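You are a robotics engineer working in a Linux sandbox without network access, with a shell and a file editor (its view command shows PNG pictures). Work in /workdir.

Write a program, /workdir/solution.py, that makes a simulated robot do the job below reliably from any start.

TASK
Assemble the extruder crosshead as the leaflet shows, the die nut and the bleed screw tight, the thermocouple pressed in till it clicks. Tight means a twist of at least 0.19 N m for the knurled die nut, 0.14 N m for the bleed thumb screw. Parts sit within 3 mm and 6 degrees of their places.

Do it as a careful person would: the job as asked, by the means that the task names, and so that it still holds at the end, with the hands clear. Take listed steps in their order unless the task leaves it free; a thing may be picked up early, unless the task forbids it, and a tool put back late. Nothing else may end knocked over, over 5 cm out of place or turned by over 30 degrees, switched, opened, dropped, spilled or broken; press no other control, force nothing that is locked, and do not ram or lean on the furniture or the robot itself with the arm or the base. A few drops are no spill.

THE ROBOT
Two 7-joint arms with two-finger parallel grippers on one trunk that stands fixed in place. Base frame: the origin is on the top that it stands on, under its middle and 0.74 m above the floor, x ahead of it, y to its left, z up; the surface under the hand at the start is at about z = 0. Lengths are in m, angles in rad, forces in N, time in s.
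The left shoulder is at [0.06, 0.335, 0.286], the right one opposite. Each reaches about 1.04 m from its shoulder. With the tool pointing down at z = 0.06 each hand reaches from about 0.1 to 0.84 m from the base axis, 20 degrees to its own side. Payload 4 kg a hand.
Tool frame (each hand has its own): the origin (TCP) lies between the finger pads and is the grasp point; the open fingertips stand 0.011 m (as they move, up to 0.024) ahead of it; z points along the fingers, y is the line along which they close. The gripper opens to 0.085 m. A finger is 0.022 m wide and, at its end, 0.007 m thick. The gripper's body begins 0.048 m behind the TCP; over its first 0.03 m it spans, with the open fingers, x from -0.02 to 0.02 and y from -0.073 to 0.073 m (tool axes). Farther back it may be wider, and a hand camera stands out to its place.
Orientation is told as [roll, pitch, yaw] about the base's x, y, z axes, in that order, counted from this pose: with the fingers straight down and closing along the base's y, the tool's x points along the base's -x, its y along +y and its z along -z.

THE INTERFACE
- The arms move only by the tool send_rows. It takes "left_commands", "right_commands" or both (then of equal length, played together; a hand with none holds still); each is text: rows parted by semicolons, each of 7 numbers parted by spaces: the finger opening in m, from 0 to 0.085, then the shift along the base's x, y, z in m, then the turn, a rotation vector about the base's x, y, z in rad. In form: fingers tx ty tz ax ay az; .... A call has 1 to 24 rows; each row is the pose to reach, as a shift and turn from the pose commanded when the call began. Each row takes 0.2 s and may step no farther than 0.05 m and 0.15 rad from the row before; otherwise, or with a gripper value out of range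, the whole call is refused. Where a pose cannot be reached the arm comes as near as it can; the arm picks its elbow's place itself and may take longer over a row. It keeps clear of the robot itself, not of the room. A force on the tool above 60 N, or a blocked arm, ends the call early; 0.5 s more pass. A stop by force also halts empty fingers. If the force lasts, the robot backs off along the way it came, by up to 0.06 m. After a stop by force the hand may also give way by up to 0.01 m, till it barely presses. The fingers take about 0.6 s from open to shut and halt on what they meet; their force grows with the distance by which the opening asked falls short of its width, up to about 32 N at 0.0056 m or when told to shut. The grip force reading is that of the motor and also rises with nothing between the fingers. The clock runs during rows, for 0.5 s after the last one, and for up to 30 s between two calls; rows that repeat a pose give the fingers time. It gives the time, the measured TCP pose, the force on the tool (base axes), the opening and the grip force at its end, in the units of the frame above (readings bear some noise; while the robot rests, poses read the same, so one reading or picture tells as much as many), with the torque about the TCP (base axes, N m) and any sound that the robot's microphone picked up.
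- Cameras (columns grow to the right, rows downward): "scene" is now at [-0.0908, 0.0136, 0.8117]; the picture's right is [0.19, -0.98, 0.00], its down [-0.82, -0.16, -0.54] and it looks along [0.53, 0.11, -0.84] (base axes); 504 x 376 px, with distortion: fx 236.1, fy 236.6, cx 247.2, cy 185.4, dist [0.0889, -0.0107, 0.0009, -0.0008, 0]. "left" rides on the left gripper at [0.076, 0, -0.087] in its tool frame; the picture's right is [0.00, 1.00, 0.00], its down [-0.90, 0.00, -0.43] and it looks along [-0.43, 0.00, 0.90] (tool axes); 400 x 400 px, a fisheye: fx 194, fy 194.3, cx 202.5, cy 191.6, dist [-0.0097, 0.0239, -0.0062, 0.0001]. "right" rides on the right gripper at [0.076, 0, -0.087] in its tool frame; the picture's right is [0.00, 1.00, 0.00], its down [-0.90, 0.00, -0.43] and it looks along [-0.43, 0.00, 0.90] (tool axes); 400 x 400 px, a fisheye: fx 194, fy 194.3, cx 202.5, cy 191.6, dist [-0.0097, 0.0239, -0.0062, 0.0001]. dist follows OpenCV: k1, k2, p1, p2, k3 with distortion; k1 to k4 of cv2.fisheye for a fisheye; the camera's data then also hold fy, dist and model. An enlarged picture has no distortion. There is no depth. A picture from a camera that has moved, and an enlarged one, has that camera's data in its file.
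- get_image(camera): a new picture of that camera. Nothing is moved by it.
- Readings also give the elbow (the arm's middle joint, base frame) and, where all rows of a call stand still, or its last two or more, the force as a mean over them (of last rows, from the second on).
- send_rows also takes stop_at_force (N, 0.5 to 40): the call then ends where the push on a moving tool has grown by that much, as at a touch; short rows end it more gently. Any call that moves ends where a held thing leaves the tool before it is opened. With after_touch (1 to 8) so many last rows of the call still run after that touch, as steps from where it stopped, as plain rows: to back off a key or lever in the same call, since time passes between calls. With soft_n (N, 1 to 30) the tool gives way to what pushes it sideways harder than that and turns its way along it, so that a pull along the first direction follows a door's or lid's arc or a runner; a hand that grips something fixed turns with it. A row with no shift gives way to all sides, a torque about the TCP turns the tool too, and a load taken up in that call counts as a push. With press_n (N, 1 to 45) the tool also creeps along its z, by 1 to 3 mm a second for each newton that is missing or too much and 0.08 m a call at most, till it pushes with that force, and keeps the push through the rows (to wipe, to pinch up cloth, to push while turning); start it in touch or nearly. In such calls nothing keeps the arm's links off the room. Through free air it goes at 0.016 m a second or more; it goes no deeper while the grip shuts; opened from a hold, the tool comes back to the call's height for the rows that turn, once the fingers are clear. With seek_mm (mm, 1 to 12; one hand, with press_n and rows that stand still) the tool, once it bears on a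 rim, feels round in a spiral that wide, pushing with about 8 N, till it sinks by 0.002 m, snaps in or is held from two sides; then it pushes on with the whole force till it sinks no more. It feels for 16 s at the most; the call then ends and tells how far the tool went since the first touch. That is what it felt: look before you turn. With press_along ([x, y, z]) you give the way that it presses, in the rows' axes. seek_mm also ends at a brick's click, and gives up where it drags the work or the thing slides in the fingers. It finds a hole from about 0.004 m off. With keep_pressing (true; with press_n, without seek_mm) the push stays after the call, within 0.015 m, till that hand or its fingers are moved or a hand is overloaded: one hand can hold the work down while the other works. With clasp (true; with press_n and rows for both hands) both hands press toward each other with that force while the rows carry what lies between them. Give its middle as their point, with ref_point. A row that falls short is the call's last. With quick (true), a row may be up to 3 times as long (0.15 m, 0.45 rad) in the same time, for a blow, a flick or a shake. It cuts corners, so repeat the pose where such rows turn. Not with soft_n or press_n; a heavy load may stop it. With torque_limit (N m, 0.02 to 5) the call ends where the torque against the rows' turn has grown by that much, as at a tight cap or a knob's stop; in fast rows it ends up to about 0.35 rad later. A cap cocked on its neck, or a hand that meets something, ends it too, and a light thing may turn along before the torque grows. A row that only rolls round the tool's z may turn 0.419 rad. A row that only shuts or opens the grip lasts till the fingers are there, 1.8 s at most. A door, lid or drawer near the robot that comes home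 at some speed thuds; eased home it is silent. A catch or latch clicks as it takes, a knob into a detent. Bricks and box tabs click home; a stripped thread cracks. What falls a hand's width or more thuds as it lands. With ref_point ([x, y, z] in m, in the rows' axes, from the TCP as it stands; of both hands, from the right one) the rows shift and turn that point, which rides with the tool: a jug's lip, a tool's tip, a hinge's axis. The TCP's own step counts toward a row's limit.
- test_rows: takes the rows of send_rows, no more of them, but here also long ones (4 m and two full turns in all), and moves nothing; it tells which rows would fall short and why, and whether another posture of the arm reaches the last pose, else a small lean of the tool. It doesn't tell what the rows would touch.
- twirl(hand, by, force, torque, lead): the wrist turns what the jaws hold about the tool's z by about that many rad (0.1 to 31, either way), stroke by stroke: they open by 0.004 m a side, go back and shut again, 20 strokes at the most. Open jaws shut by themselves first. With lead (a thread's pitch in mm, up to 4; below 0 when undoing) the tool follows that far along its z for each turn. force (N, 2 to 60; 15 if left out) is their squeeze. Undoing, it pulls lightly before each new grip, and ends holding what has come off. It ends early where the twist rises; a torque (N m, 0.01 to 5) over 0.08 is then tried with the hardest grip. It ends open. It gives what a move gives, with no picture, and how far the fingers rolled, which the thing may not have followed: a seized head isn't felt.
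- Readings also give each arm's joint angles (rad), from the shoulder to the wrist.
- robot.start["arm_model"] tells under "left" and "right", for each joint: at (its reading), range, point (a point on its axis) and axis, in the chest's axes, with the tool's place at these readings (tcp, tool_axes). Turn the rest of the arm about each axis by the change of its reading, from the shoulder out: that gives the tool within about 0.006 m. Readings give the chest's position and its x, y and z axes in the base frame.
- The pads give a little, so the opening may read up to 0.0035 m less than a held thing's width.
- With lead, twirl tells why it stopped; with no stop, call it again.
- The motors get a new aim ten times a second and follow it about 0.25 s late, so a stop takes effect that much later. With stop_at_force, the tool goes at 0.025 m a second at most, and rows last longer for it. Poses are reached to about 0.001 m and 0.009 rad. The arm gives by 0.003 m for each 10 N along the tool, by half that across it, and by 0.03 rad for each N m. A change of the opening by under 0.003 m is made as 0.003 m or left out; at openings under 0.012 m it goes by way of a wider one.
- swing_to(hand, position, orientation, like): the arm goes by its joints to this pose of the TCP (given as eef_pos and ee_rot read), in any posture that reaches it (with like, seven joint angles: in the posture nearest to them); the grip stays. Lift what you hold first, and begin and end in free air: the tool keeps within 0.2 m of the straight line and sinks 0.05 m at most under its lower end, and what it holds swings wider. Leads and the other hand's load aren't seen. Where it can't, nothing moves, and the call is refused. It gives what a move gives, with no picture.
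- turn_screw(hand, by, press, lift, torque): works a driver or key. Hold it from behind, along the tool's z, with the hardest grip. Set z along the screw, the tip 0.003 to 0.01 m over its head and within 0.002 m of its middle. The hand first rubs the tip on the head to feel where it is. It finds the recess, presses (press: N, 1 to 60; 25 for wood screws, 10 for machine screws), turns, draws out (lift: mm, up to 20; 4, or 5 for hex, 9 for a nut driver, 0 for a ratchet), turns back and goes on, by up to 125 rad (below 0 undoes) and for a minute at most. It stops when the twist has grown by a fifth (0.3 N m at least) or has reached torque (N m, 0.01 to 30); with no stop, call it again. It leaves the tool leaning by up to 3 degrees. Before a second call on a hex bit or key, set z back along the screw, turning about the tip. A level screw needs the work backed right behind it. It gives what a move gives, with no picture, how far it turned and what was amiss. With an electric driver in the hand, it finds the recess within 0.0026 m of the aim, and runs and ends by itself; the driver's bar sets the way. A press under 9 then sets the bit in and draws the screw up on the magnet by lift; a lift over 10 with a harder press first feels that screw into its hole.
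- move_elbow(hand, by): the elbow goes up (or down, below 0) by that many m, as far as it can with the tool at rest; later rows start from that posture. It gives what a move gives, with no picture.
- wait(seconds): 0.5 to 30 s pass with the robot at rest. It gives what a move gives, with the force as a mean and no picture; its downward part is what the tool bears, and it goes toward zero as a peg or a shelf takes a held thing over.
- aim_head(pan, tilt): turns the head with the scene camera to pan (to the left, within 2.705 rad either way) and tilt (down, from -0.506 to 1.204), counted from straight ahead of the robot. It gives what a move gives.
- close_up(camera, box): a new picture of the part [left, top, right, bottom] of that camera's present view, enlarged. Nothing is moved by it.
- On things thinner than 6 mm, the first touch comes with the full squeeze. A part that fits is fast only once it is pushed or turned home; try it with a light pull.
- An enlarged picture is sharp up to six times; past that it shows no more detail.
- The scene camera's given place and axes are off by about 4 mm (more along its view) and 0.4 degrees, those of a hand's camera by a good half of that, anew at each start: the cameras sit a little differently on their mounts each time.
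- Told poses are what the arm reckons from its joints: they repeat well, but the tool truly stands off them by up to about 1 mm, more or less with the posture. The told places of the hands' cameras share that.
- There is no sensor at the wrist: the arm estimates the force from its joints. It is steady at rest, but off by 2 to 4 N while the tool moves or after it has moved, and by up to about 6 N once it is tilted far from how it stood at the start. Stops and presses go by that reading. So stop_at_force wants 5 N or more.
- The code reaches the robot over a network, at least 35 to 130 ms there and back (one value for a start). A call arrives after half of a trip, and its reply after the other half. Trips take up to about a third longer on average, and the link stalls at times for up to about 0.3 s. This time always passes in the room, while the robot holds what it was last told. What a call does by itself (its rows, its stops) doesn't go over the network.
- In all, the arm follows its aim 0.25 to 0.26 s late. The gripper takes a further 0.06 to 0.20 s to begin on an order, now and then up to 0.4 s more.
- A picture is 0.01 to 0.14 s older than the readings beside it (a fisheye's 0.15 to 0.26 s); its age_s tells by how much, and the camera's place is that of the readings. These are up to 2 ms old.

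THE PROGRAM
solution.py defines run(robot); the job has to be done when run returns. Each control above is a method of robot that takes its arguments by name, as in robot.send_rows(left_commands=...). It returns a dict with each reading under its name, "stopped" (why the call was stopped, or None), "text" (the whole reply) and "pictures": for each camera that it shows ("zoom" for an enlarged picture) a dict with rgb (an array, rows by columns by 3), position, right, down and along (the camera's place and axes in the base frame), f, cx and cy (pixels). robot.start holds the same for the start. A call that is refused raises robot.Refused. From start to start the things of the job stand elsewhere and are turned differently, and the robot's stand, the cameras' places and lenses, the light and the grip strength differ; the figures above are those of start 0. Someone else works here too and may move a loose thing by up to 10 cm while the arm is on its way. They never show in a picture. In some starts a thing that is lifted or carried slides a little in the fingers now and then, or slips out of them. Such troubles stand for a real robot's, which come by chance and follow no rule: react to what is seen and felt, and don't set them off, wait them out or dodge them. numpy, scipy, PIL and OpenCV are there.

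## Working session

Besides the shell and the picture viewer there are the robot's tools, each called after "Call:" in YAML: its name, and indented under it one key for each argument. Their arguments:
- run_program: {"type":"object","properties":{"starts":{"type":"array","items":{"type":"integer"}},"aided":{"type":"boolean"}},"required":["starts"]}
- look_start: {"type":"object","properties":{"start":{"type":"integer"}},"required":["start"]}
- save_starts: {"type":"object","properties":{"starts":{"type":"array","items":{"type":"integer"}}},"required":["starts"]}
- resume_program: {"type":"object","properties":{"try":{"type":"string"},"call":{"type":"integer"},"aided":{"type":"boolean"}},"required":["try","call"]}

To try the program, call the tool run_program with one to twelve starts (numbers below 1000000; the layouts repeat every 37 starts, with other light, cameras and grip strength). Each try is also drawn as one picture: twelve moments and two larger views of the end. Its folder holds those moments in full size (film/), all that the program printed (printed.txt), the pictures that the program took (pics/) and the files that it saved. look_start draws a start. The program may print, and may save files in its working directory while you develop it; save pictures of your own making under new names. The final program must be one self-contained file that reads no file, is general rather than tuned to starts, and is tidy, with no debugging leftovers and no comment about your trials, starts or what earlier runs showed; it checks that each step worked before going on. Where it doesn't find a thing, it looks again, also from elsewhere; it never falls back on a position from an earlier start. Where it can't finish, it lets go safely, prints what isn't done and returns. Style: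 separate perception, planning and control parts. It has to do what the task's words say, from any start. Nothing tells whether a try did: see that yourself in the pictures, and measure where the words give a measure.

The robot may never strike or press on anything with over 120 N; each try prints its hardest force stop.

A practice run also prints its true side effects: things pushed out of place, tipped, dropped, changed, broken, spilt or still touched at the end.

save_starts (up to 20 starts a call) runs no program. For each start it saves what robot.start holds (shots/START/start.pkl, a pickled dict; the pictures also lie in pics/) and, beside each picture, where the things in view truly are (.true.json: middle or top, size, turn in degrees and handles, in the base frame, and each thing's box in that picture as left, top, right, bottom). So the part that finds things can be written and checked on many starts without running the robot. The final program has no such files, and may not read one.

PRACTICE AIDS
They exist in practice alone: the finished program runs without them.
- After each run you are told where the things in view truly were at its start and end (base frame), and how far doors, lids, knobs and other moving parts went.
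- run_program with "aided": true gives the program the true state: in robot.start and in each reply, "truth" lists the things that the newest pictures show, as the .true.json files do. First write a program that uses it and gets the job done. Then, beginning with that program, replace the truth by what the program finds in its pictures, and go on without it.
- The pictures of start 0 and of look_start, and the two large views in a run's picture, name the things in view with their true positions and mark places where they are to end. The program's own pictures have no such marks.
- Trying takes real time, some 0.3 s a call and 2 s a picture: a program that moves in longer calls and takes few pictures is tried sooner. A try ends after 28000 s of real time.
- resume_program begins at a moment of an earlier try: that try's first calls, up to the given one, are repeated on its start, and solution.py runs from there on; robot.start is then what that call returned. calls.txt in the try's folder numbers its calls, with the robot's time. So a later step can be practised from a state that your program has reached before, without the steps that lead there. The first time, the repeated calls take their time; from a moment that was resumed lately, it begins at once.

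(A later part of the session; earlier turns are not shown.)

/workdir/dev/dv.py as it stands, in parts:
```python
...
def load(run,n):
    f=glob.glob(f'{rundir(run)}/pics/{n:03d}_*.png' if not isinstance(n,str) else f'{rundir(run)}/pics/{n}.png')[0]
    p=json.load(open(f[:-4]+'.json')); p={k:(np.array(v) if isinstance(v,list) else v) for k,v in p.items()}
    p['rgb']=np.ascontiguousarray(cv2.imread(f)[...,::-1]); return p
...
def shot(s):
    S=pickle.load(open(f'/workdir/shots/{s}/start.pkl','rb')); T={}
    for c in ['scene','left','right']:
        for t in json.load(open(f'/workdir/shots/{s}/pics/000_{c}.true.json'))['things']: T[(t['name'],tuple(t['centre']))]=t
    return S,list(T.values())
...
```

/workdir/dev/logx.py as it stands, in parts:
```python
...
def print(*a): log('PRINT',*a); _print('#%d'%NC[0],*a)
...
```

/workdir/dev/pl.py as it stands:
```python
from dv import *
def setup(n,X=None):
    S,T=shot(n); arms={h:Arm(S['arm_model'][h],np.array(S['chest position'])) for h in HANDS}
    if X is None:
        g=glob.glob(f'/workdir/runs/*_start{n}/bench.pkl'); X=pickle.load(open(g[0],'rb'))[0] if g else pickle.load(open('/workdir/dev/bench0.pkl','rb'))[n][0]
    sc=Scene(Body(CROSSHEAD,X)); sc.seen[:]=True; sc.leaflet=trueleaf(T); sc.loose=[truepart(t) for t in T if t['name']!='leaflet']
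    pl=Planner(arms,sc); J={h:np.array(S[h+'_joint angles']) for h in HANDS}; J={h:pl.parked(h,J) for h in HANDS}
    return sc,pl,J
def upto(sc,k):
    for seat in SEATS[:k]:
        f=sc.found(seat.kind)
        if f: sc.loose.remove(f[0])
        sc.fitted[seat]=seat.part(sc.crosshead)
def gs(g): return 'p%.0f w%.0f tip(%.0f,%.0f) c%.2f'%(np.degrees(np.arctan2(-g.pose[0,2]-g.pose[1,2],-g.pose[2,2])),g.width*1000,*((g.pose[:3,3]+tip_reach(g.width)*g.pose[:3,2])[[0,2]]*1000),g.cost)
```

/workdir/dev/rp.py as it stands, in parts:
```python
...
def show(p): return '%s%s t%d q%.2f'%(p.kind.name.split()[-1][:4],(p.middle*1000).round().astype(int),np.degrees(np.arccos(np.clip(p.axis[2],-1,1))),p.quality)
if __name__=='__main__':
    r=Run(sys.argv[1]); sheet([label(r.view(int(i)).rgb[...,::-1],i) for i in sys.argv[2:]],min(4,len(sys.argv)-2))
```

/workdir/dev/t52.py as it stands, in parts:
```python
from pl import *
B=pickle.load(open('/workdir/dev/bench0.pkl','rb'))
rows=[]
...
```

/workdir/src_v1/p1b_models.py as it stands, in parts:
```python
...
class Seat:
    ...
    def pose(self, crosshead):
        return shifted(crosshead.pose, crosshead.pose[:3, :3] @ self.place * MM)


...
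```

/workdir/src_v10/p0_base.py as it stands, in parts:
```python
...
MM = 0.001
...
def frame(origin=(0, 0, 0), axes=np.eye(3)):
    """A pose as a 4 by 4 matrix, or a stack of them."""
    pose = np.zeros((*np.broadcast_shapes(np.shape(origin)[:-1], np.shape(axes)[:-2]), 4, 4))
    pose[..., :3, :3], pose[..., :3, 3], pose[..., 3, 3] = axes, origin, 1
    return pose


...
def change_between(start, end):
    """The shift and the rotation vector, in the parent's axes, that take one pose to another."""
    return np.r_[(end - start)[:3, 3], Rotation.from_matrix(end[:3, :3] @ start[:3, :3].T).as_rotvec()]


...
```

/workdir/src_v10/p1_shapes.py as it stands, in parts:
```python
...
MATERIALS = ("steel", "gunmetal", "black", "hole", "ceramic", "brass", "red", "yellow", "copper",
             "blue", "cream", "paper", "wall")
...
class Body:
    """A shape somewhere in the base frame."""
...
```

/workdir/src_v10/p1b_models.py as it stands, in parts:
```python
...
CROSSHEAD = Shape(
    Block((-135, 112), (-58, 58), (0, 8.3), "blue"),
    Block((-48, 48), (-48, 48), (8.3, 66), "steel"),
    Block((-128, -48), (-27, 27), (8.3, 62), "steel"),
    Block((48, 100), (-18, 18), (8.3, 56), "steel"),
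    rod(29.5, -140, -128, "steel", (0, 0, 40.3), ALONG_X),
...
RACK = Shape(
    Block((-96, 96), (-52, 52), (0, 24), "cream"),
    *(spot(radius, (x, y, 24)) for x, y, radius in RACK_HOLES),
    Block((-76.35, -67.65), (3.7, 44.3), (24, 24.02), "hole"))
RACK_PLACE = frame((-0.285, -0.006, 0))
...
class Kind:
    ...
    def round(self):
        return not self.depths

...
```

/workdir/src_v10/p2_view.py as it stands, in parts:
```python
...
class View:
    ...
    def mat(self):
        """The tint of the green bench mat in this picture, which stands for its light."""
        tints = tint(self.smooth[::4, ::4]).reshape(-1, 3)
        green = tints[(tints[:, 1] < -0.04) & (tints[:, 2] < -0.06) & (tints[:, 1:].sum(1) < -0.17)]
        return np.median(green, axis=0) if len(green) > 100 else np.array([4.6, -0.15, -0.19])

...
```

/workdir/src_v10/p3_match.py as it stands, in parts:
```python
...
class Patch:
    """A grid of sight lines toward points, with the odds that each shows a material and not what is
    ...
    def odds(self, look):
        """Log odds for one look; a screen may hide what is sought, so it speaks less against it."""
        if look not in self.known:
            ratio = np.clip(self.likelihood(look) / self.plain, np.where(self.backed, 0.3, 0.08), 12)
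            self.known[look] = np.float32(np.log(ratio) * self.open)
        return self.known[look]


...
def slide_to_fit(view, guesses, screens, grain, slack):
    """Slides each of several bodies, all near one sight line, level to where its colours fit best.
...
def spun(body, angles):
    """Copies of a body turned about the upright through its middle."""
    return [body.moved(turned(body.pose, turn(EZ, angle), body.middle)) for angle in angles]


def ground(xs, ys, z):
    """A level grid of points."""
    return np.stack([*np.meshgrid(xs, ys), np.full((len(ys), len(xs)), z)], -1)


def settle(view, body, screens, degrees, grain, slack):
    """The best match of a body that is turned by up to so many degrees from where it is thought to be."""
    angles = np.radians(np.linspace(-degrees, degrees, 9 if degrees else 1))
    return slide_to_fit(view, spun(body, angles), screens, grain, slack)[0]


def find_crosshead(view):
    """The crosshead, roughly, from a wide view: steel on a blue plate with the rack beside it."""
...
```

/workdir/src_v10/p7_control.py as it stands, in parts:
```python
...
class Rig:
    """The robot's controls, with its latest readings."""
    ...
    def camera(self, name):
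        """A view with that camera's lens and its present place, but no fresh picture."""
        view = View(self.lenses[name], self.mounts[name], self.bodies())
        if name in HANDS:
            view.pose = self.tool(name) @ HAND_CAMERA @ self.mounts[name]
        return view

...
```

```bash
cd /workdir/dev; export OMP_NUM_THREADS=1 OPENBLAS_NUM_THREADS=1; cat > t114.py <<'EOF'
from rp import *
B=pickle.load(open('bench0.pkl','rb'))
def view0(n):
    S,T=shot(n)
    class R: start=S
    return Rig(R).camera('scene')
def yaw(P): return np.degrees(np.arctan2(P[1,0],P[0,0]))
if __name__=='__main__':
  for n in [int(a) for a in sys.argv[1:]] or sorted(int(d) for d in os.listdir('/workdir/shots')):
    v=view0(n); X=B[n%37][0]; t0=time.process_time(); c=find_crosshead(v)
    T=Body(CROSSHEAD,X); m=settle(v,T,[],4,6*MM,0.03); rk=settle(v,Body(RACK,X@RACK_PLACE),[],0,6*MM,0.04)
    e=change_between(X,c.pose) if c else np.full(6,np.nan)
    print(n,n%37,'err %.0f mm %.0f deg'%(1000*np.linalg.norm(e[:3]),np.degrees(e[5])),'true: q%.2f s%.0f sight %.2f rack q%.2f s%.0f sight %.2f'%(m.quality,m.score,m.in_sight,rk.quality,rk.score,rk.in_sight),'mat',v.mat.round(2),'%.1fs'%(time.process_time()-t0),'' if np.linalg.norm(e[:3])<0.02 and abs(e[5])<0.1 else ('BAD',c and c.pose[:2,3].round(3)))
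EOF
python3 t114.py
```

```text
0 0 err 4 mm 0 deg true: q1.21 s29507 sight 1.00 rack q2.45 s36848 sight 1.00 mat [ 4.4  -0.17 -0.16] 0.9s 
1 1 err 0 mm 2 deg true: q1.58 s42144 sight 1.00 rack q2.48 s41220 sight 1.00 mat [ 4.62 -0.11 -0.24] 1.0s 
2 2 err 2 mm -1 deg true: q1.57 s43935 sight 1.00 rack q2.48 s50696 sight 1.00 mat [ 4.46 -0.19 -0.18] 0.9s 
3 3 err 1 mm -1 deg true: q1.47 s42029 sight 1.00 rack q2.26 s4629 sight 0.11 mat [ 4.57 -0.12 -0.23] 1.0s 
4 4 err 4 mm 0 deg true: q1.16 s25451 sight 0.89 rack q2.45 s17009 sight 0.46 mat [ 4.45 -0.14 -0.19] 0.9s 
5 5 err 2 mm -1 deg true: q1.59 s43992 sight 1.00 rack q2.48 s50543 sight 1.00 mat [ 4.8  -0.15 -0.21] 0.9s 
6 6 err 1 mm -1 deg true: q1.66 s46666 sight 1.00 rack q2.35 s28354 sight 0.61 mat [ 4.73 -0.2  -0.14] 0.9s 
7 7 err 0 mm 0 deg true: q1.28 s31408 sight 1.00 rack q2.47 s37132 sight 1.00 mat [ 4.58 -0.14 -0.23] 0.8s 
8 8 err 2 mm 1 deg true: q1.55 s42317 sight 1.00 rack q2.48 s51846 sight 1.00 mat [ 4.37 -0.19 -0.14] 1.2s 
9 9 err 2 mm 1 deg true: q1.59 s43418 sight 1.00 rack q2.47 s51736 sight 1.00 mat [ 4.55 -0.13 -0.23] 1.1s 
10 10 err 2 mm -1 deg true: q1.59 s44661 sight 1.00 rack q2.39 s48826 sight 1.00 mat [ 4.66 -0.14 -0.2 ] 0.9s 
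11 11 err 2 mm 1 deg true: q1.55 s42520 sight 1.00 rack q2.48 s50149 sight 1.00 mat [ 4.28 -0.16 -0.22] 0.9s 
12 12 err 2 mm -1 deg true: q1.68 s45197 sight 0.98 rack q2.48 s50495 sight 0.98 mat [ 4.49 -0.16 -0.21] 1.4s 
13 13 err 1 mm 0 deg true: q1.24 s30058 sight 1.00 rack q2.36 s35291 sight 1.00 mat [ 4.61 -0.14 -0.13] 1.3s 
14 14 err 2 mm -1 deg true: q1.70 s46294 sight 1.00 rack q2.45 s50084 sight 1.00 mat [ 4.49 -0.16 -0.21] 1.8s 
15 15 err 1 mm 1 deg true: q1.62 s45873 sight 1.00 rack q2.27 s1146 sight 0.03 mat [ 4.52 -0.19 -0.16] 1.3s 
16 16 err 2 mm -1 deg true: q1.61 s44137 sight 1.00 rack q2.48 s51953 sight 1.00 mat [ 4.48 -0.18 -0.17] 1.5s 
17 17 err 2 mm 1 deg true: q1.53 s41711 sight 1.00 rack q2.46 s50121 sight 1.00 mat [ 4.49 -0.13 -0.22] 1.8s 
18 18 err 2 mm -1 deg true: q1.58 s44800 sight 1.00 rack q2.30 s46425 sight 1.00 mat [ 4.49 -0.22 -0.15] 1.4s 
19 19 err 2 mm -0 deg true: q1.51 s40817 sight 1.00 rack q2.45 s42621 sight 1.00 mat [ 4.49 -0.18 -0.18] 1.0s 
20 20 err 3 mm -1 deg true: q1.60 s43465 sight 1.00 rack q2.48 s51789 sight 1.00 mat [ 4.72 -0.1  -0.22] 1.2s 
21 21 err 5 mm 0 deg true: q1.24 s30266 sight 1.00 rack q2.47 s36987 sight 1.00 mat [ 4.62 -0.19 -0.17] 1.3s 
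22 22 err 2 mm 1 deg true: q1.63 s45265 sight 1.00 rack q2.47 s46018 sight 0.94 mat [ 4.51 -0.17 -0.17] 1.2s 
23 23 err 2 mm -1 deg true: q1.58 s43182 sight 1.00 rack q2.48 s51430 sight 1.00 mat [ 4.49 -0.16 -0.19] 1.2s 
24 24 err 2 mm 1 deg true: q1.56 s42944 sight 1.00 rack q2.48 s49559 sight 1.00 mat [ 4.35 -0.12 -0.24] 1.2s 
25 25 err 1 mm 0 deg true: q1.30 s31109 sight 1.00 rack q2.43 s36536 sight 1.00 mat [ 4.47 -0.1  -0.23] 1.1s 
26 26 err 2 mm -1 deg true: q1.50 s41048 sight 1.00 rack q2.48 s50532 sight 1.00 mat [ 4.45 -0.17 -0.16] 1.2s 
27 27 err 1 mm -1 deg true: q1.48 s40371 sight 1.00 rack q2.47 s50140 sight 1.00 mat [ 4.65 -0.13 -0.23] 1.2s 
28 28 err 2 mm -1 deg true: q1.51 s42039 sight 1.00 rack q2.22 s45336 sight 1.00 mat [ 4.59 -0.16 -0.16] 1.3s 
29 29 err 2 mm -1 deg true: q1.59 s43389 sight 1.00 rack q2.48 s50630 sight 1.00 mat [ 4.63 -0.2  -0.12] 1.3s 
30 30 err 1 mm -1 deg true: q1.60 s45500 sight 1.00 rack q2.48 s47723 sight 0.97 mat [ 4.6  -0.19 -0.19] 1.4s 
31 31 err 1 mm 0 deg true: q1.31 s31766 sight 1.00 rack q2.47 s36957 sight 1.00 mat [ 4.32 -0.15 -0.17] 1.3s 
32 32 err 4 mm 2 deg true: q1.44 s38518 sight 1.00 rack q2.44 s41224 sight 1.00 mat [ 4.5  -0.17 -0.2 ] 1.4s 
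33 33 err 2 mm -0 deg true: q1.49 s40113 sight 1.00 rack q2.48 s42307 sight 1.00 mat [ 4.37 -0.14 -0.2 ] 1.4s 
34 34 err 3 mm -0 deg true: q1.58 s42224 sight 1.00 rack q2.47 s42063 sight 1.00 mat [ 4.69 -0.2  -0.14] 1.4s 
35 35 err 1 mm -1 deg true: q1.54 s43380 sight 1.00 rack q2.37 s36712 sight 0.78 mat [ 4.56 -0.11 -0.19] 1.3s 
36 36 err 2 mm -1 deg true: q1.55 s42338 sight 1.00 rack q2.47 s51989 sight 1.00 mat [ 4.52 -0.17 -0.23] 1.3s 
237 15 err 259 mm -8 deg true: q1.50 s42661 sight 1.00 rack q2.04 s5581 sight 0.15 mat [ 4.56 -0.15 -0.22] 1.3s ('BAD', array([0.505, 0.213]))
274 15 err 13 mm -1 deg true: q1.51 s43017 sight 1.00 rack q2.28 s3689 sight 0.09 mat [ 4.61 -0.17 -0.14] 1.3s 
300 4 err 5 mm 0 deg true: q1.19 s24940 sight 0.85 rack q2.46 s21277 sight 0.58 mat [ 4.46 -0.06 -0.26] 1.4s 
301 5 err 10 mm 1 deg true: q1.67 s45662 sight 1.00 rack q2.48 s50364 sight 1.00 mat [ 4.62 -0.17 -0.18] 1.3s 
302 6 err 13 mm -1 deg true: q1.57 s44384 sight 1.00 rack q2.43 s28127 sight 0.59 mat [ 4.52 -0.15 -0.24] 1.3s 
303 7 err 9 mm 0 deg true: q1.27 s31183 sight 1.00 rack q2.44 s36579 sight 1.00 mat [ 4.51 -0.17 -0.12] 1.3s 
304 8 err 9 mm -1 deg true: q1.60 s43514 sight 1.00 rack q2.47 s51756 sight 1.00 mat [ 4.59 -0.12 -0.22] 1.3s 
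305 9 err 3 mm -1 deg true: q1.57 s42513 sight 1.00 rack q2.46 s51383 sight 1.00 mat [ 4.52 -0.2  -0.16] 1.3s 
306 10 err 5 mm -1 deg true: q1.62 s45406 sight 1.00 rack q2.48 s50389 sight 1.00 mat [ 4.79 -0.19 -0.14] 1.3s 
307 11 err 15 mm -1 deg true: q1.51 s41112 sight 1.00 rack q2.44 s49543 sight 1.00 mat [ 4.63 -0.22 -0.16] 1.1s 
308 12 err 10 mm -1 deg true: q1.64 s43317 sight 1.00 rack q2.48 s51012 sight 0.99 mat [ 4.44 -0.16 -0.19] 1.3s 
309 13 err 6 mm 0 deg true: q1.18 s28744 sight 1.00 rack q2.37 s35493 sight 1.00 mat [ 4.47 -0.15 -0.17] 1.3s 
311 15 err 17 mm -1 deg true: q1.46 s41421 sight 1.00 rack q2.23 s5128 sight 0.12 mat [ 4.39 -0.17 -0.16] 1.3s 
348 15 err 13 mm -1 deg true: q1.60 s45535 sight 1.00 rack q2.14 s5085 sight 0.13 mat [ 4.44 -0.19 -0.17] 1.3s 
385 15 err 7 mm 1 deg true: q1.63 s46091 sight 0.99 rack q2.48 s268 sight 0.01 mat [ 4.51 -0.19 -0.2 ] 1.4s 
422 15 err 4 mm -1 deg true: q1.49 s42336 sight 1.00 rack q2.46 s3103 sight 0.07 mat [ 4.44 -0.17 -0.18] 1.3s 
459 15 err 15 mm -1 deg true: q1.52 s43379 sight 1.00 rack q2.24 s5974 sight 0.14 mat [ 4.68 -0.21 -0.16] 1.4s 
496 15 err 13 mm -1 deg true: q1.48 s41775 sight 1.00 rack q2.41 s7215 sight 0.16 mat [ 4.82 -0.13 -0.21] 1.3s 
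533 15 err 238 mm -8 deg true: q1.49 s42166 sight 1.00 rack q1.87 s2358 sight 0.07 mat [ 4.43 -0.15 -0.22] 1.4s ('BAD', array([0.485, 0.221]))
570 15 err 267 mm 4 deg true: q1.44 s40719 sight 1.00 rack q2.38 s941 sight 0.02 mat [ 4.62 -0.19 -0.17] 1.4s ('BAD', array([0.514, 0.213]))
```

```bash
cd /workdir/dev; export OMP_NUM_THREADS=1 OPENBLAS_NUM_THREADS=1; cat > t115.py <<'EOF'
from t114 import *
def cands(view):
    points = ground(np.arange(0, 0.9, 0.005), np.arange(-0.6, 0.6, 0.005), 0.02)
    patch = Patch(view, points, [])
    blue, steel = (cv2.blur(np.maximum(patch.odds(2 * MATERIALS.index(name) + 1), 0), (31, 31)) for name in ("blue", "steel"))
    promise=np.minimum(blue, steel)
    for k in range(3):
        seed = points[np.unravel_index(promise.argmax(), promise.shape)] * (1, 1, 0)
        promise[np.linalg.norm(points - seed, axis=2) < 0.18] = 0
        guesses = spun(Body(CROSSHEAD, frame(seed)), np.radians(range(0, 360, 12)))
        for match in slide_to_fit(view, guesses, [], 6 * MM, 0.1)[:4]:
            fine=settle(view, match.body, [], 10, 3 * MM, 0.03)
            rack = settle(view, Body(RACK, fine.body.pose @ RACK_PLACE), [], 0, 6 * MM, 0.04)
            yield k,match,fine,rack
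for n in [int(a) for a in sys.argv[1:]] or sorted(int(d) for d in os.listdir('/workdir/shots')):
    v=view0(n); X=B[n%37][0]; best={}
    for k,m,f,r in cands(v):
        e=change_between(X,f.body.pose); tag='ok' if np.linalg.norm(e[:3])<0.025 and abs(e[5])<0.1 else 'flip' if np.linalg.norm(e[:3])<0.1 else 'far'
        if tag not in best or f.score>best[tag][1].score: best[tag]=(m,f,r)
    print(n,' | '.join('%s %.0f/%.0f q%.2f/%.2f rack %.0f q%.1f'%(t,m.score/1000,f.score/1000,m.quality,f.quality,r.score/1000,r.quality) for t,(m,f,r) in sorted(best.items(),key=lambda x:x[0],reverse=True)))
EOF
python3 t115.py 237 533 570 274 385 3 4 300 0 13 309 21 12 19 32 1 36 6
```

```text
237 ok 30/46 q1.07/1.64 rack 5 q2.5 | flip 22/28 q0.81/1.05 rack -51 q-2.5 | far 11/17 q0.40/0.64 rack -31 q-1.7
533 ok 25/44 q0.93/1.59 rack 2 q2.3 | flip 21/28 q0.76/1.04 rack -51 q-2.5 | far 12/16 q0.43/0.58 rack -31 q-1.7
570 ok 30/44 q1.07/1.56 rack 1 q2.3 | flip 19/28 q0.71/1.05 rack -50 q-2.5 | far 16/16 q0.60/0.59 rack -23 q-1.2
274 ok 29/44 q1.02/1.57 rack 3 q2.5 | flip 20/28 q0.73/1.04 rack -50 q-2.5 | far 5/15 q0.19/0.54 rack -32 q-1.7
385 ok 32/46 q1.12/1.64 rack 0 q2.1 | flip 22/29 q0.81/1.09 rack -51 q-2.5 | far 5/15 q0.20/0.55 rack 25 q1.4
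3 ok 14/42 q0.49/1.50 rack 5 q2.4 | flip 22/27 q0.80/0.98 rack -44 q-2.1 | far 9/13 q0.50/0.68 rack -28 q-1.3
4 ok 20/28 q0.94/1.24 rack 17 q2.2 | flip 13/19 q0.62/0.87 rack -41 q-2.1
300 ok 19/27 q0.92/1.22 rack 22 q2.5 | flip 21/18 q1.02/0.87 rack -41 q-2.1
0 ok 23/31 q0.89/1.27 rack 37 q2.5 | flip 22/21 q1.00/0.90 rack -48 q-2.5
13 ok 29/29 q1.24/1.18 rack 35 q2.4 | flip 15/19 q0.65/0.85 rack -48 q-2.5
309 ok 23/30 q0.92/1.23 rack 35 q2.3 | flip 15/20 q0.61/0.87 rack -49 q-2.5
21 ok 29/29 q1.21/1.18 rack 37 q2.5 | flip 22/21 q1.01/0.93 rack -36 q-1.9 | far 29/30 q1.36/1.37 rack 5 q0.6
12 ok 33/45 q1.22/1.67 rack 50 q2.5 | flip 20/29 q0.74/1.04 rack -0 q-0.0 | far 16/17 q0.63/0.68 rack -3 q-2.5
19 ok 23/42 q0.83/1.56 rack 43 q2.4 | flip 16/26 q0.65/1.03 rack -17 q-2.0 | far 15/17 q0.61/0.64 rack -13 q-0.6
32 ok 18/38 q0.68/1.42 rack 42 q2.5 | flip 23/22 q0.93/0.88 rack -26 q-1.8 | far 18/21 q0.70/0.89 rack -30 q-1.5
1 ok 32/41 q1.15/1.53 rack 42 q2.5 | flip 20/34 q0.73/1.26 rack 41 q2.5
36 ok 33/44 q1.23/1.64 rack 51 q2.5 | flip 24/27 q0.89/0.98 rack 0 q0.0 | far 8/10 q0.28/0.34 rack -15 q-2.5
6 ok 17/46 q0.60/1.61 rack 29 q2.3 | flip 23/28 q0.82/1.03 rack -39 q-1.9 | far 18/21 q0.75/0.95 rack -8 q-0.4
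```

```bash
cd /workdir; cat src/p3_match.py; cat dev/t114.py; cat dev/t115.py
```

```text
# ======================================================================================
# Perception: finding shapes by their colours
# ======================================================================================

# Each material's tint against the mat's, as means and then spreads: first where the surface
# mirrors the bench, then where it mirrors the room above.
TINTS = {
    "steel": ((-0.33, 0.02, 0.02, 0.18, 0.06, 0.05), (0.58, 0.17, 0.15, 0.2, 0.03, 0.03)),
    "gunmetal": ((-0.57, 0.03, 0.05, 0.17, 0.04, 0.04), (0.48, 0.17, 0.16, 0.18, 0.03, 0.03)),
    "black": ((-1.29, -0.01, 0.05, 0.35, 0.06, 0.07), (-0.44, 0.11, 0.18, 0.24, 0.03, 0.05)),
    "hole": ((-1.21, 0.13, 0.11, 0.59, 0.06, 0.06), (-0.35, 0.18, 0.17, 0.69, 0.06, 0.1)),
    "ceramic": ((0.33, 0.17, 0.07, 0.2, 0.03, 0.03), (0.64, 0.19, 0.09, 0.15, 0.03, 0.03)),
    "brass": ((-0.58, 0.2, -0.34, 0.25, 0.08, 0.19), (0.29, 0.33, -0.41, 0.26, 0.07, 0.13)),
    "red": ((-0.41, 1.1, 0.02, 0.2, 0.25, 0.04), (0.04, 0.9, 0.08, 0.15, 0.23, 0.04)),
    "yellow": ((-0.15, 0.35, -0.62, 0.33, 0.05, 0.3), (0.29, 0.37, -0.72, 0.17, 0.04, 0.25)),
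    "copper": ((-0.75, 0.5, -0.35, 0.4, 0.16, 0.15), (0.27, 0.58, -0.26, 0.42, 0.18, 0.13)),
    "blue": ((-0.8, -0.23, 0.35, 0.15, 0.09, 0.08), (-0.0, -0.21, 0.43, 0.33, 0.06, 0.03)),
    "cream": ((-0.02, 0.18, 0.03, 0.43, 0.04, 0.03), (0.72, 0.2, 0.07, 0.15, 0.03, 0.03)),
    "paper": ((0.47, 0.2, 0.1, 0.3, 0.03, 0.03), (0.46, 0.2, 0.1, 0.24, 0.03, 0.03)),
    "wall": ((0.12, 0.12, 0.15, 0.25, 0.03, 0.03), (0.12, 0.12, 0.15, 0.25, 0.03, 0.03))}
MAT_SPREADS = ((0.13, 0.022, 0.022), (0.3, 0.035, 0.035))


def likelihood(tints, mean, spread):
    return (1 + (((tints - mean) / spread) ** 2).sum(-1) / 6) ** -4.5 / (14 * np.prod(spread))


def widened(mask, cells=1):
    return cv2.dilate(np.uint8(mask), np.ones((2 * cells + 1, 2 * cells + 1))) > 0


class Patch:
    """A grid of sight lines toward points, with the odds that each shows a material and not what is
    known to be there: the mat or one of the screens."""

    def __init__(self, view, points, screens):
        pixels, ranges = view.project(points), np.linalg.norm(points - view.eye, axis=2)
        self.view, self.rays, self.known = view, unit(points - view.eye), {}
        self.tints = tint(sample(view.smooth, pixels)) - view.mat
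        self.plain = (0.8 * likelihood(self.tints, 0, MAT_SPREADS[0])
                      + 0.2 * likelihood(self.tints, (-0.25, 0, 0), MAT_SPREADS[1]) + 0.1)
        self.open, self.backed, self.depths = view.shows(pixels), np.zeros(ranges.shape, bool), ranges + np.inf
        for body in (*view.robot, *screens):
            depths, looks = looks_of(body, view.eye, self.rays)
            if body.shape.printed or body in view.robot:
                self.open &= ~widened(looks >= 0, 5 if body.shape.printed else 2)
                continue
            self.open &= depths > ranges - 15 * MM
            self.depths = np.minimum(self.depths, depths)
            for material in np.unique(looks[looks >= 0] // 2):
                near = widened(looks // 2 == material)
                self.plain[near] += self.likelihood(2 * material, near) + self.likelihood(2 * material + 1, near)
                self.backed |= near

    def likelihood(self, look, where=Ellipsis):
        numbers = TINTS[MATERIALS[look // 2]][look % 2]
        return likelihood(self.tints[where], numbers[:3], numbers[3:])

    def odds(self, look):
        """Log odds for one look; a screen may hide what is sought, so it speaks less against it."""
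        if look not in self.known:
            ratio = np.clip(self.likelihood(look) / self.plain, np.where(self.backed, 0.3, 0.08), 12)
            self.known[look] = np.float32(np.log(ratio) * self.open)
        return self.known[look]


def looks_of(body, eye, rays):
    """The range at which each of a grid of sight lines meets the body, and what it shows there: twice
    the material's number, plus one where the surface mirrors what is above; below zero for a miss."""
    flat, toward = rays.reshape(-1, 3), body.middle - eye
    ranges, looks = np.full(len(flat), np.inf), np.full(len(flat), -1)
    near = np.flatnonzero(toward @ toward - (flat @ toward) ** 2 < body.shape.radius ** 2)
    if len(near):
        ranges[near], normals, materials = body.hit(eye, flat[near])
        looks[near] = 2 * materials + (flat[near, 2] > 2 * dot(flat[near], normals) * normals[:, 2])
    return ranges.reshape(rays.shape[:2]), looks.reshape(rays.shape[:2])


def square(view, centre, grain, half):
    """A square grid of points round a centre, facing the view's eye."""
    axes, steps = axes_along(centre - view.eye), np.arange(-half, half + 1) * grain
    return centre + steps[None, :, None] * axes[:, 0] + steps[:, None, None] * axes[:, 1]


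@dataclass
class Match:
    body: Body
    score: float        # the odds summed over its silhouette, in mm²
    quality: float      # their mean over the part of the silhouette that is in sight
    in_sight: float     # that part's share


def slide_to_fit(view, guesses, screens, grain, slack):
    """Slides each of several bodies, all near one sight line, level to where its colours fit best.
    Returns the matches, the best first."""
    centre, play = np.mean([body.middle for body in guesses], axis=0), int(slack / grain)
    distance, sight = np.linalg.norm(centre - view.eye), unit(centre - view.eye)
    towards = [body.middle - view.eye for body in guesses]
    halves = [int((1.05 * body.shape.radius + np.linalg.norm(np.cross(toward, sight))) * distance / (toward @ sight)
                  / grain) + 1 for body, toward in zip(guesses, towards)]
    mid = max(halves) + play
    points = square(view, centre, grain, mid)
    patch, matches = Patch(view, points, screens), []
    for body, toward, half in zip(guesses, towards, halves):
        window, wide = slice(mid - half, mid + half + 1), slice(mid - half - play, mid + half + play + 1)
        ranges, looks = looks_of(body, view.eye, patch.rays[window, window])
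        if body.floor:
            looks[view.eye[2] + ranges * patch.rays[window, window, 2] < body.floor] = -1
        scores = sum(cv2.matchTemplate(patch.odds(look)[wide, wide], np.float32(looks == look), cv2.TM_CCORR)
                     for look in np.unique(looks[looks >= 0]))
        row, column = np.unravel_index(scores.argmax(), scores.shape)
        ray = toward + (points[mid - play + row, mid - play + column] - centre) * (toward @ sight) / distance
        seen = patch.open[wide, wide][row:row + len(looks), column:column + len(looks)][looks >= 0]
        matches.append(Match(body.moved(shifted(body.pose, ray * toward[2] / ray[2] - toward)),
                             scores.max() * (grain / MM) ** 2, scores.max() / max(seen.sum(), 1), seen.mean()))
    return sorted(matches, key=lambda match: -match.score)


def spun(body, angles):
    """Copies of a body turned about the upright through its middle."""
    return [body.moved(turned(body.pose, turn(EZ, angle), body.middle)) for angle in angles]


def ground(xs, ys, z):
    """A level grid of points."""
    return np.stack([*np.meshgrid(xs, ys), np.full((len(ys), len(xs)), z)], -1)


def settle(view, body, screens, degrees, grain, slack):
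    """The best match of a body that is turned by up to so many degrees from where it is thought to be."""
    angles = np.radians(np.linspace(-degrees, degrees, 9 if degrees else 1))
    return slide_to_fit(view, spun(body, angles), screens, grain, slack)[0]


def find_crosshead(view):
    """The crosshead, roughly, from a wide view: steel on a blue plate with the rack beside it."""
    points = ground(np.arange(0, 0.9, 0.005), np.arange(-0.6, 0.6, 0.005), 0.02)
    patch = Patch(view, points, [])
    blue, steel = (cv2.blur(np.maximum(patch.odds(2 * MATERIALS.index(name) + 1), 0), (31, 31))
                   for name in ("blue", "steel"))
    promise, best = np.minimum(blue, steel), (0, None)
    for _ in range(3):
        seed = points[np.unravel_index(promise.argmax(), promise.shape)] * (1, 1, 0)
        promise[np.linalg.norm(points - seed, axis=2) < 0.18] = 0
        guesses = spun(Body(CROSSHEAD, frame(seed)), np.radians(range(0, 360, 12)))
        for match in slide_to_fit(view, guesses, [], 6 * MM, 0.1)[:4]:
            rack = settle(view, Body(RACK, match.body.pose @ RACK_PLACE), [], 0, 6 * MM, 0.04)
            if match.quality > 0.4 and match.score + max(rack.score, 0) > best[0]:
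                best = match.score + max(rack.score, 0), match.body
    return best[1] and settle(view, best[1], [], 10, 3 * MM, 0.03).body


def find_leaflet(view, near, screens):
    """The match of the leaflet, which stands within a hand's breadth or two of a given pose."""
    rough = settle(view, Body(LEAFLET, near), screens, 28, 10 * MM, 0.2).body
    return settle(view, settle(view, rough, screens, 7, 6 * MM, 0.03).body, screens, 2, 4 * MM, 0.012)


def hypotheses(eye, ray, kinds, underside, floor):
    """Some kinds of part in every rest at one level, with their middles on a sight line."""
    for kind in kinds:
        for rest in kind.rests():
            part = Part(kind.shape, shifted(rest, underside * EZ), kind, floor)
            if underside == floor or (part.axis[2] > 0.99 and kind.foot < 6.5 * MM):
                part = part.moved(shifted(part.pose, eye + ray * (part.middle[2] - eye[2]) / ray[2] - part.middle))
                sweep = 360 if abs(part.axis[2]) < 0.99 else 1 if kind.round else 180
                yield from spun(part, np.radians(range(0, sweep, 30)))


def refined(view, part, screens, degrees=16, slack=5 * MM):
    """The best match of a part near where it is thought to be, as finely as the view allows."""
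    grain = max(view.pixel_size(part.middle), part.shape.radius / 30)
    return settle(view, part, screens, 0 if part.kind.round and abs(part.axis[2]) > 0.99 else degrees, grain, slack)


def identify(view, levels, screens, plausible):
    """The matches that best explain one place in a view, out of lists of guesses by level; the best first."""
    best = {}
    for guesses in filter(None, levels):
        for match in slide_to_fit(view, guesses, screens, 2 * MM, 0.03):
            key = match.body.kind, round(match.body.axis[2], 2), round(match.body.pose[2, 3], 3)
            if key not in best and match.score > 30 and plausible(match.body):
                best[key] = match
    rough = sorted(best.values(), key=lambda match: -match.score)
    fine = [refined(view, match.body, screens) for match in rough[:6] if match.score > rough[0].score / 2]
    return sorted((match for match in fine if plausible(match.body)), key=lambda match: -match.score)
from rp import *
B=pickle.load(open('bench0.pkl','rb'))
def view0(n):
    S,T=shot(n)
    class R: start=S
    return Rig(R).camera('scene')
def yaw(P): return np.degrees(np.arctan2(P[1,0],P[0,0]))
if __name__=='__main__':
  for n in [int(a) for a in sys.argv[1:]] or sorted(int(d) for d in os.listdir('/workdir/shots')):
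    v=view0(n); X=B[n%37][0]; t0=time.process_time(); c=find_crosshead(v)
    T=Body(CROSSHEAD,X); m=settle(v,T,[],4,6*MM,0.03); rk=settle(v,Body(RACK,X@RACK_PLACE),[],0,6*MM,0.04)
    e=change_between(X,c.pose) if c else np.full(6,np.nan)
    print(n,n%37,'err %.0f mm %.0f deg'%(1000*np.linalg.norm(e[:3]),np.degrees(e[5])),'true: q%.2f s%.0f sight %.2f rack q%.2f s%.0f sight %.2f'%(m.quality,m.score,m.in_sight,rk.quality,rk.score,rk.in_sight),'mat',v.mat.round(2),'%.1fs'%(time.process_time()-t0),'' if np.linalg.norm(e[:3])<0.02 and abs(e[5])<0.1 else ('BAD',c and c.pose[:2,3].round(3)))
from t114 import *
def cands(view):
    points = ground(np.arange(0, 0.9, 0.005), np.arange(-0.6, 0.6, 0.005), 0.02)
    patch = Patch(view, points, [])
    blue, steel = (cv2.blur(np.maximum(patch.odds(2 * MATERIALS.index(name) + 1), 0), (31, 31)) for name in ("blue", "steel"))
    promise=np.minimum(blue, steel)
    for k in range(3):
        seed = points[np.unravel_index(promise.argmax(), promise.shape)] * (1, 1, 0)
        promise[np.linalg.norm(points - seed, axis=2) < 0.18] = 0
        guesses = spun(Body(CROSSHEAD, frame(seed)), np.radians(range(0, 360, 12)))
        for match in slide_to_fit(view, guesses, [], 6 * MM, 0.1)[:4]:
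            fine=settle(view, match.body, [], 10, 3 * MM, 0.03)
            rack = settle(view, Body(RACK, fine.body.pose @ RACK_PLACE), [], 0, 6 * MM, 0.04)
            yield k,match,fine,rack
for n in [int(a) for a in sys.argv[1:]] or sorted(int(d) for d in os.listdir('/workdir/shots')):
    v=view0(n); X=B[n%37][0]; best={}
    for k,m,f,r in cands(v):
        e=change_between(X,f.body.pose); tag='ok' if np.linalg.norm(e[:3])<0.025 and abs(e[5])<0.1 else 'flip' if np.linalg.norm(e[:3])<0.1 else 'far'
        if tag not in best or f.score>best[tag][1].score: best[tag]=(m,f,r)
    print(n,' | '.join('%s %.0f/%.0f q%.2f/%.2f rack %.0f q%.1f'%(t,m.score/1000,f.score/1000,m.quality,f.quality,r.score/1000,r.quality) for t,(m,f,r) in sorted(best.items(),key=lambda x:x[0],reverse=True)))
```

```bash
cd /workdir; cat src/p8_lookout.py | head -220; wc -l src/*.py
```

```text
# ======================================================================================
# The job: looking over the bench
# ======================================================================================

def find_bench(rig):
    """The scene with the crosshead roughly placed; the head looks round if it is not in view."""
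    view = rig.camera("scene")
    for target in ((0.3, 0, 0), (0.3, 0.3, 0), (0.3, -0.3, 0), (0.7, 0, 0), None):
        crosshead = find_crosshead(view)
        if crosshead:
            return Scene(crosshead)
        if target:
            view = rig.aim_head(np.array(target))
    raise Trouble("the crosshead is not to be seen")


class Lookout:
    """Takes the pictures that keep the scene up to date."""

    def __init__(self, rig, pilot, planner, scene):
        self.rig, self.pilot, self.planner, self.scene = rig, pilot, planner, scene

    def begin(self):
        """Places the leaflet and the crosshead, and with the crosshead finds how the cameras sit."""
        rig, scene = self.rig, self.scene
        self.pilot.park(*HANDS)
        self.place_leaflet(rig.aim_head(scene.crosshead.middle))
        views = {hand: list(self.views_round(hand, scene.crosshead.middle, 0.26, 0.28)) for hand in HANDS}
        scene.crosshead, mounts = calibrate(scene.crosshead, views)
        self.pilot.park(*HANDS)
        view = rig.close_up("scene", (scene.crosshead.middle + scene.rack.middle) / 2, 0.7)
        rig.mounts.update(mounts, scene=head_mount(view, [scene.crosshead, scene.rack]))

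    def place_leaflet(self, view):
        scene = self.scene
        near = scene.leaflet.pose if scene.leaflet else scene.crosshead.pose @ frame((0, 0.29, 0))
        match = find_leaflet(view, near, [scene.crosshead, scene.rack, scene.wall])
        if match.quality > 0.5:
            scene.leaflet = match.body

    def views_round(self, hand, target, distance, span):
        """Close-ups of a place from up to three sides."""
        views = []
        for _ in range(3):
            outlooks = (outlook for outlook in self.planner.outlooks(hand, target, distance, self.rig.joints)
                        if all(angle_between(outlook.camera[:3, 0], view.pose[:3, 0]) > 1.5 for view in views))
            if not self.stand_at(hand, outlooks):
                return
            views.append(self.rig.close_up(hand, target, span))
            yield views[-1]

    def stand_at(self, hand, outlooks):
        """Takes a hand to the first of some outlooks that it can get to."""
        for outlook in islice(outlooks, 4):
            with suppress(Trouble):
                self.pilot.go_to(hand, outlook.joints, outlook.camera @ inverse(HAND_CAMERA), WIDEST)
                return True
        return False

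    def survey(self):
        """Looks over the bench with the head, until nothing is missing."""
        rig, scene = self.rig, self.scene
        self.pilot.park(*HANDS)
        self.place_leaflet(rig.aim_head(scene.crosshead.middle))
        todo, scene.seen[:] = scene.clear_in(rig.camera("scene")), False
        places = scene.places()
        while todo.any() and (scene.missing() or scene.remoteness()[todo].min() < 1):
            first = places[todo][scene.remoteness()[todo].argmin()]
            target = places[todo & (np.linalg.norm(places - first, axis=1) < 0.2)].mean(0) + 0.03 * EZ
            scene.update(rig.close_up("scene", target, 0.48))
            todo &= ~scene.seen & (np.linalg.norm(places - first, axis=1) > 0.05)

    def search(self, kinds, looks):
        """Looks with the hands where nothing has looked yet, while one of some kinds is missing."""
        scene, places = self.scene, self.scene.places()
        taken = Obstacles([scene.crosshead, *scene.barred(), *self.planner.stands])
        todo = taken.distance(places + 5 * MM * EZ, 0.01) > 0
        for _ in range(looks):
            todo &= ~scene.seen
            if not todo.any() or not set(kinds) & set(scene.missing()):
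                return
            around = np.linalg.norm(places[todo, None] - places[todo], axis=2) < 0.1
            target = places[todo][(around @ np.exp(-scene.remoteness()[todo] ** 4 / 2)).argmax()]
            self.look_at(target + 0.03 * EZ)
            todo &= np.linalg.norm(places - target, axis=1) > 0.05

    def look_at(self, target):
        """Looks at a place from above with whichever hand is handier, and measures what lies right there."""
        joints, scene = self.rig.joints, self.scene
        choices = [(hand, list(islice(self.planner.outlooks(hand, target, 0.3, joints), 4))) for hand in HANDS]
        for hand, outlooks in sorted(choices, key=lambda choice: choice[1][0].cost if choice[1] else np.inf):
            if self.stand_at(hand, outlooks):
                view = self.rig.close_up(hand, target, 0.36)
                scene.update(view)
                for part in [part for part in scene.loose if level_distance(part.middle, target) < 0.02]:
                    scene.sharpened(view, part)
                return

    def look_on_crosshead(self):
        """Looks for loose parts on top of the crosshead, where they are not sought otherwise."""
        self.scene.levels = LOW_LEVELS + HIGH_LEVELS
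        self.look_at(self.scene.crosshead.middle + 0.03 * EZ)
        self.scene.levels = LOW_LEVELS

    def find(self, kind):
        """The loose parts of a kind; if none is known, it looks ever more thoroughly."""
        scene = self.scene
        if not scene.found(kind):
            scene.forget_doubtful()
            self.survey()
            self.search([kind], 10)
        if not scene.found(kind):
            self.look_on_crosshead()
        if not scene.found(kind):
            scene.forget_doubtful()
            scene.mistaken.clear()
            scene.seen[:] = False
            self.search([kind], 25)
        return scene.found(kind)
   132 src/p0_base.py
   220 src/p1_shapes.py
   177 src/p1b_models.py
   156 src/p1c_robot.py
   168 src/p2_view.py
   188 src/p3_match.py
   353 src/p4_scene.py
   393 src/p5_plan.py
   131 src/p6_planner.py
   464 src/p7_control.py
   121 src/p8_lookout.py
   130 src/p9_job.py
  2633 total
```

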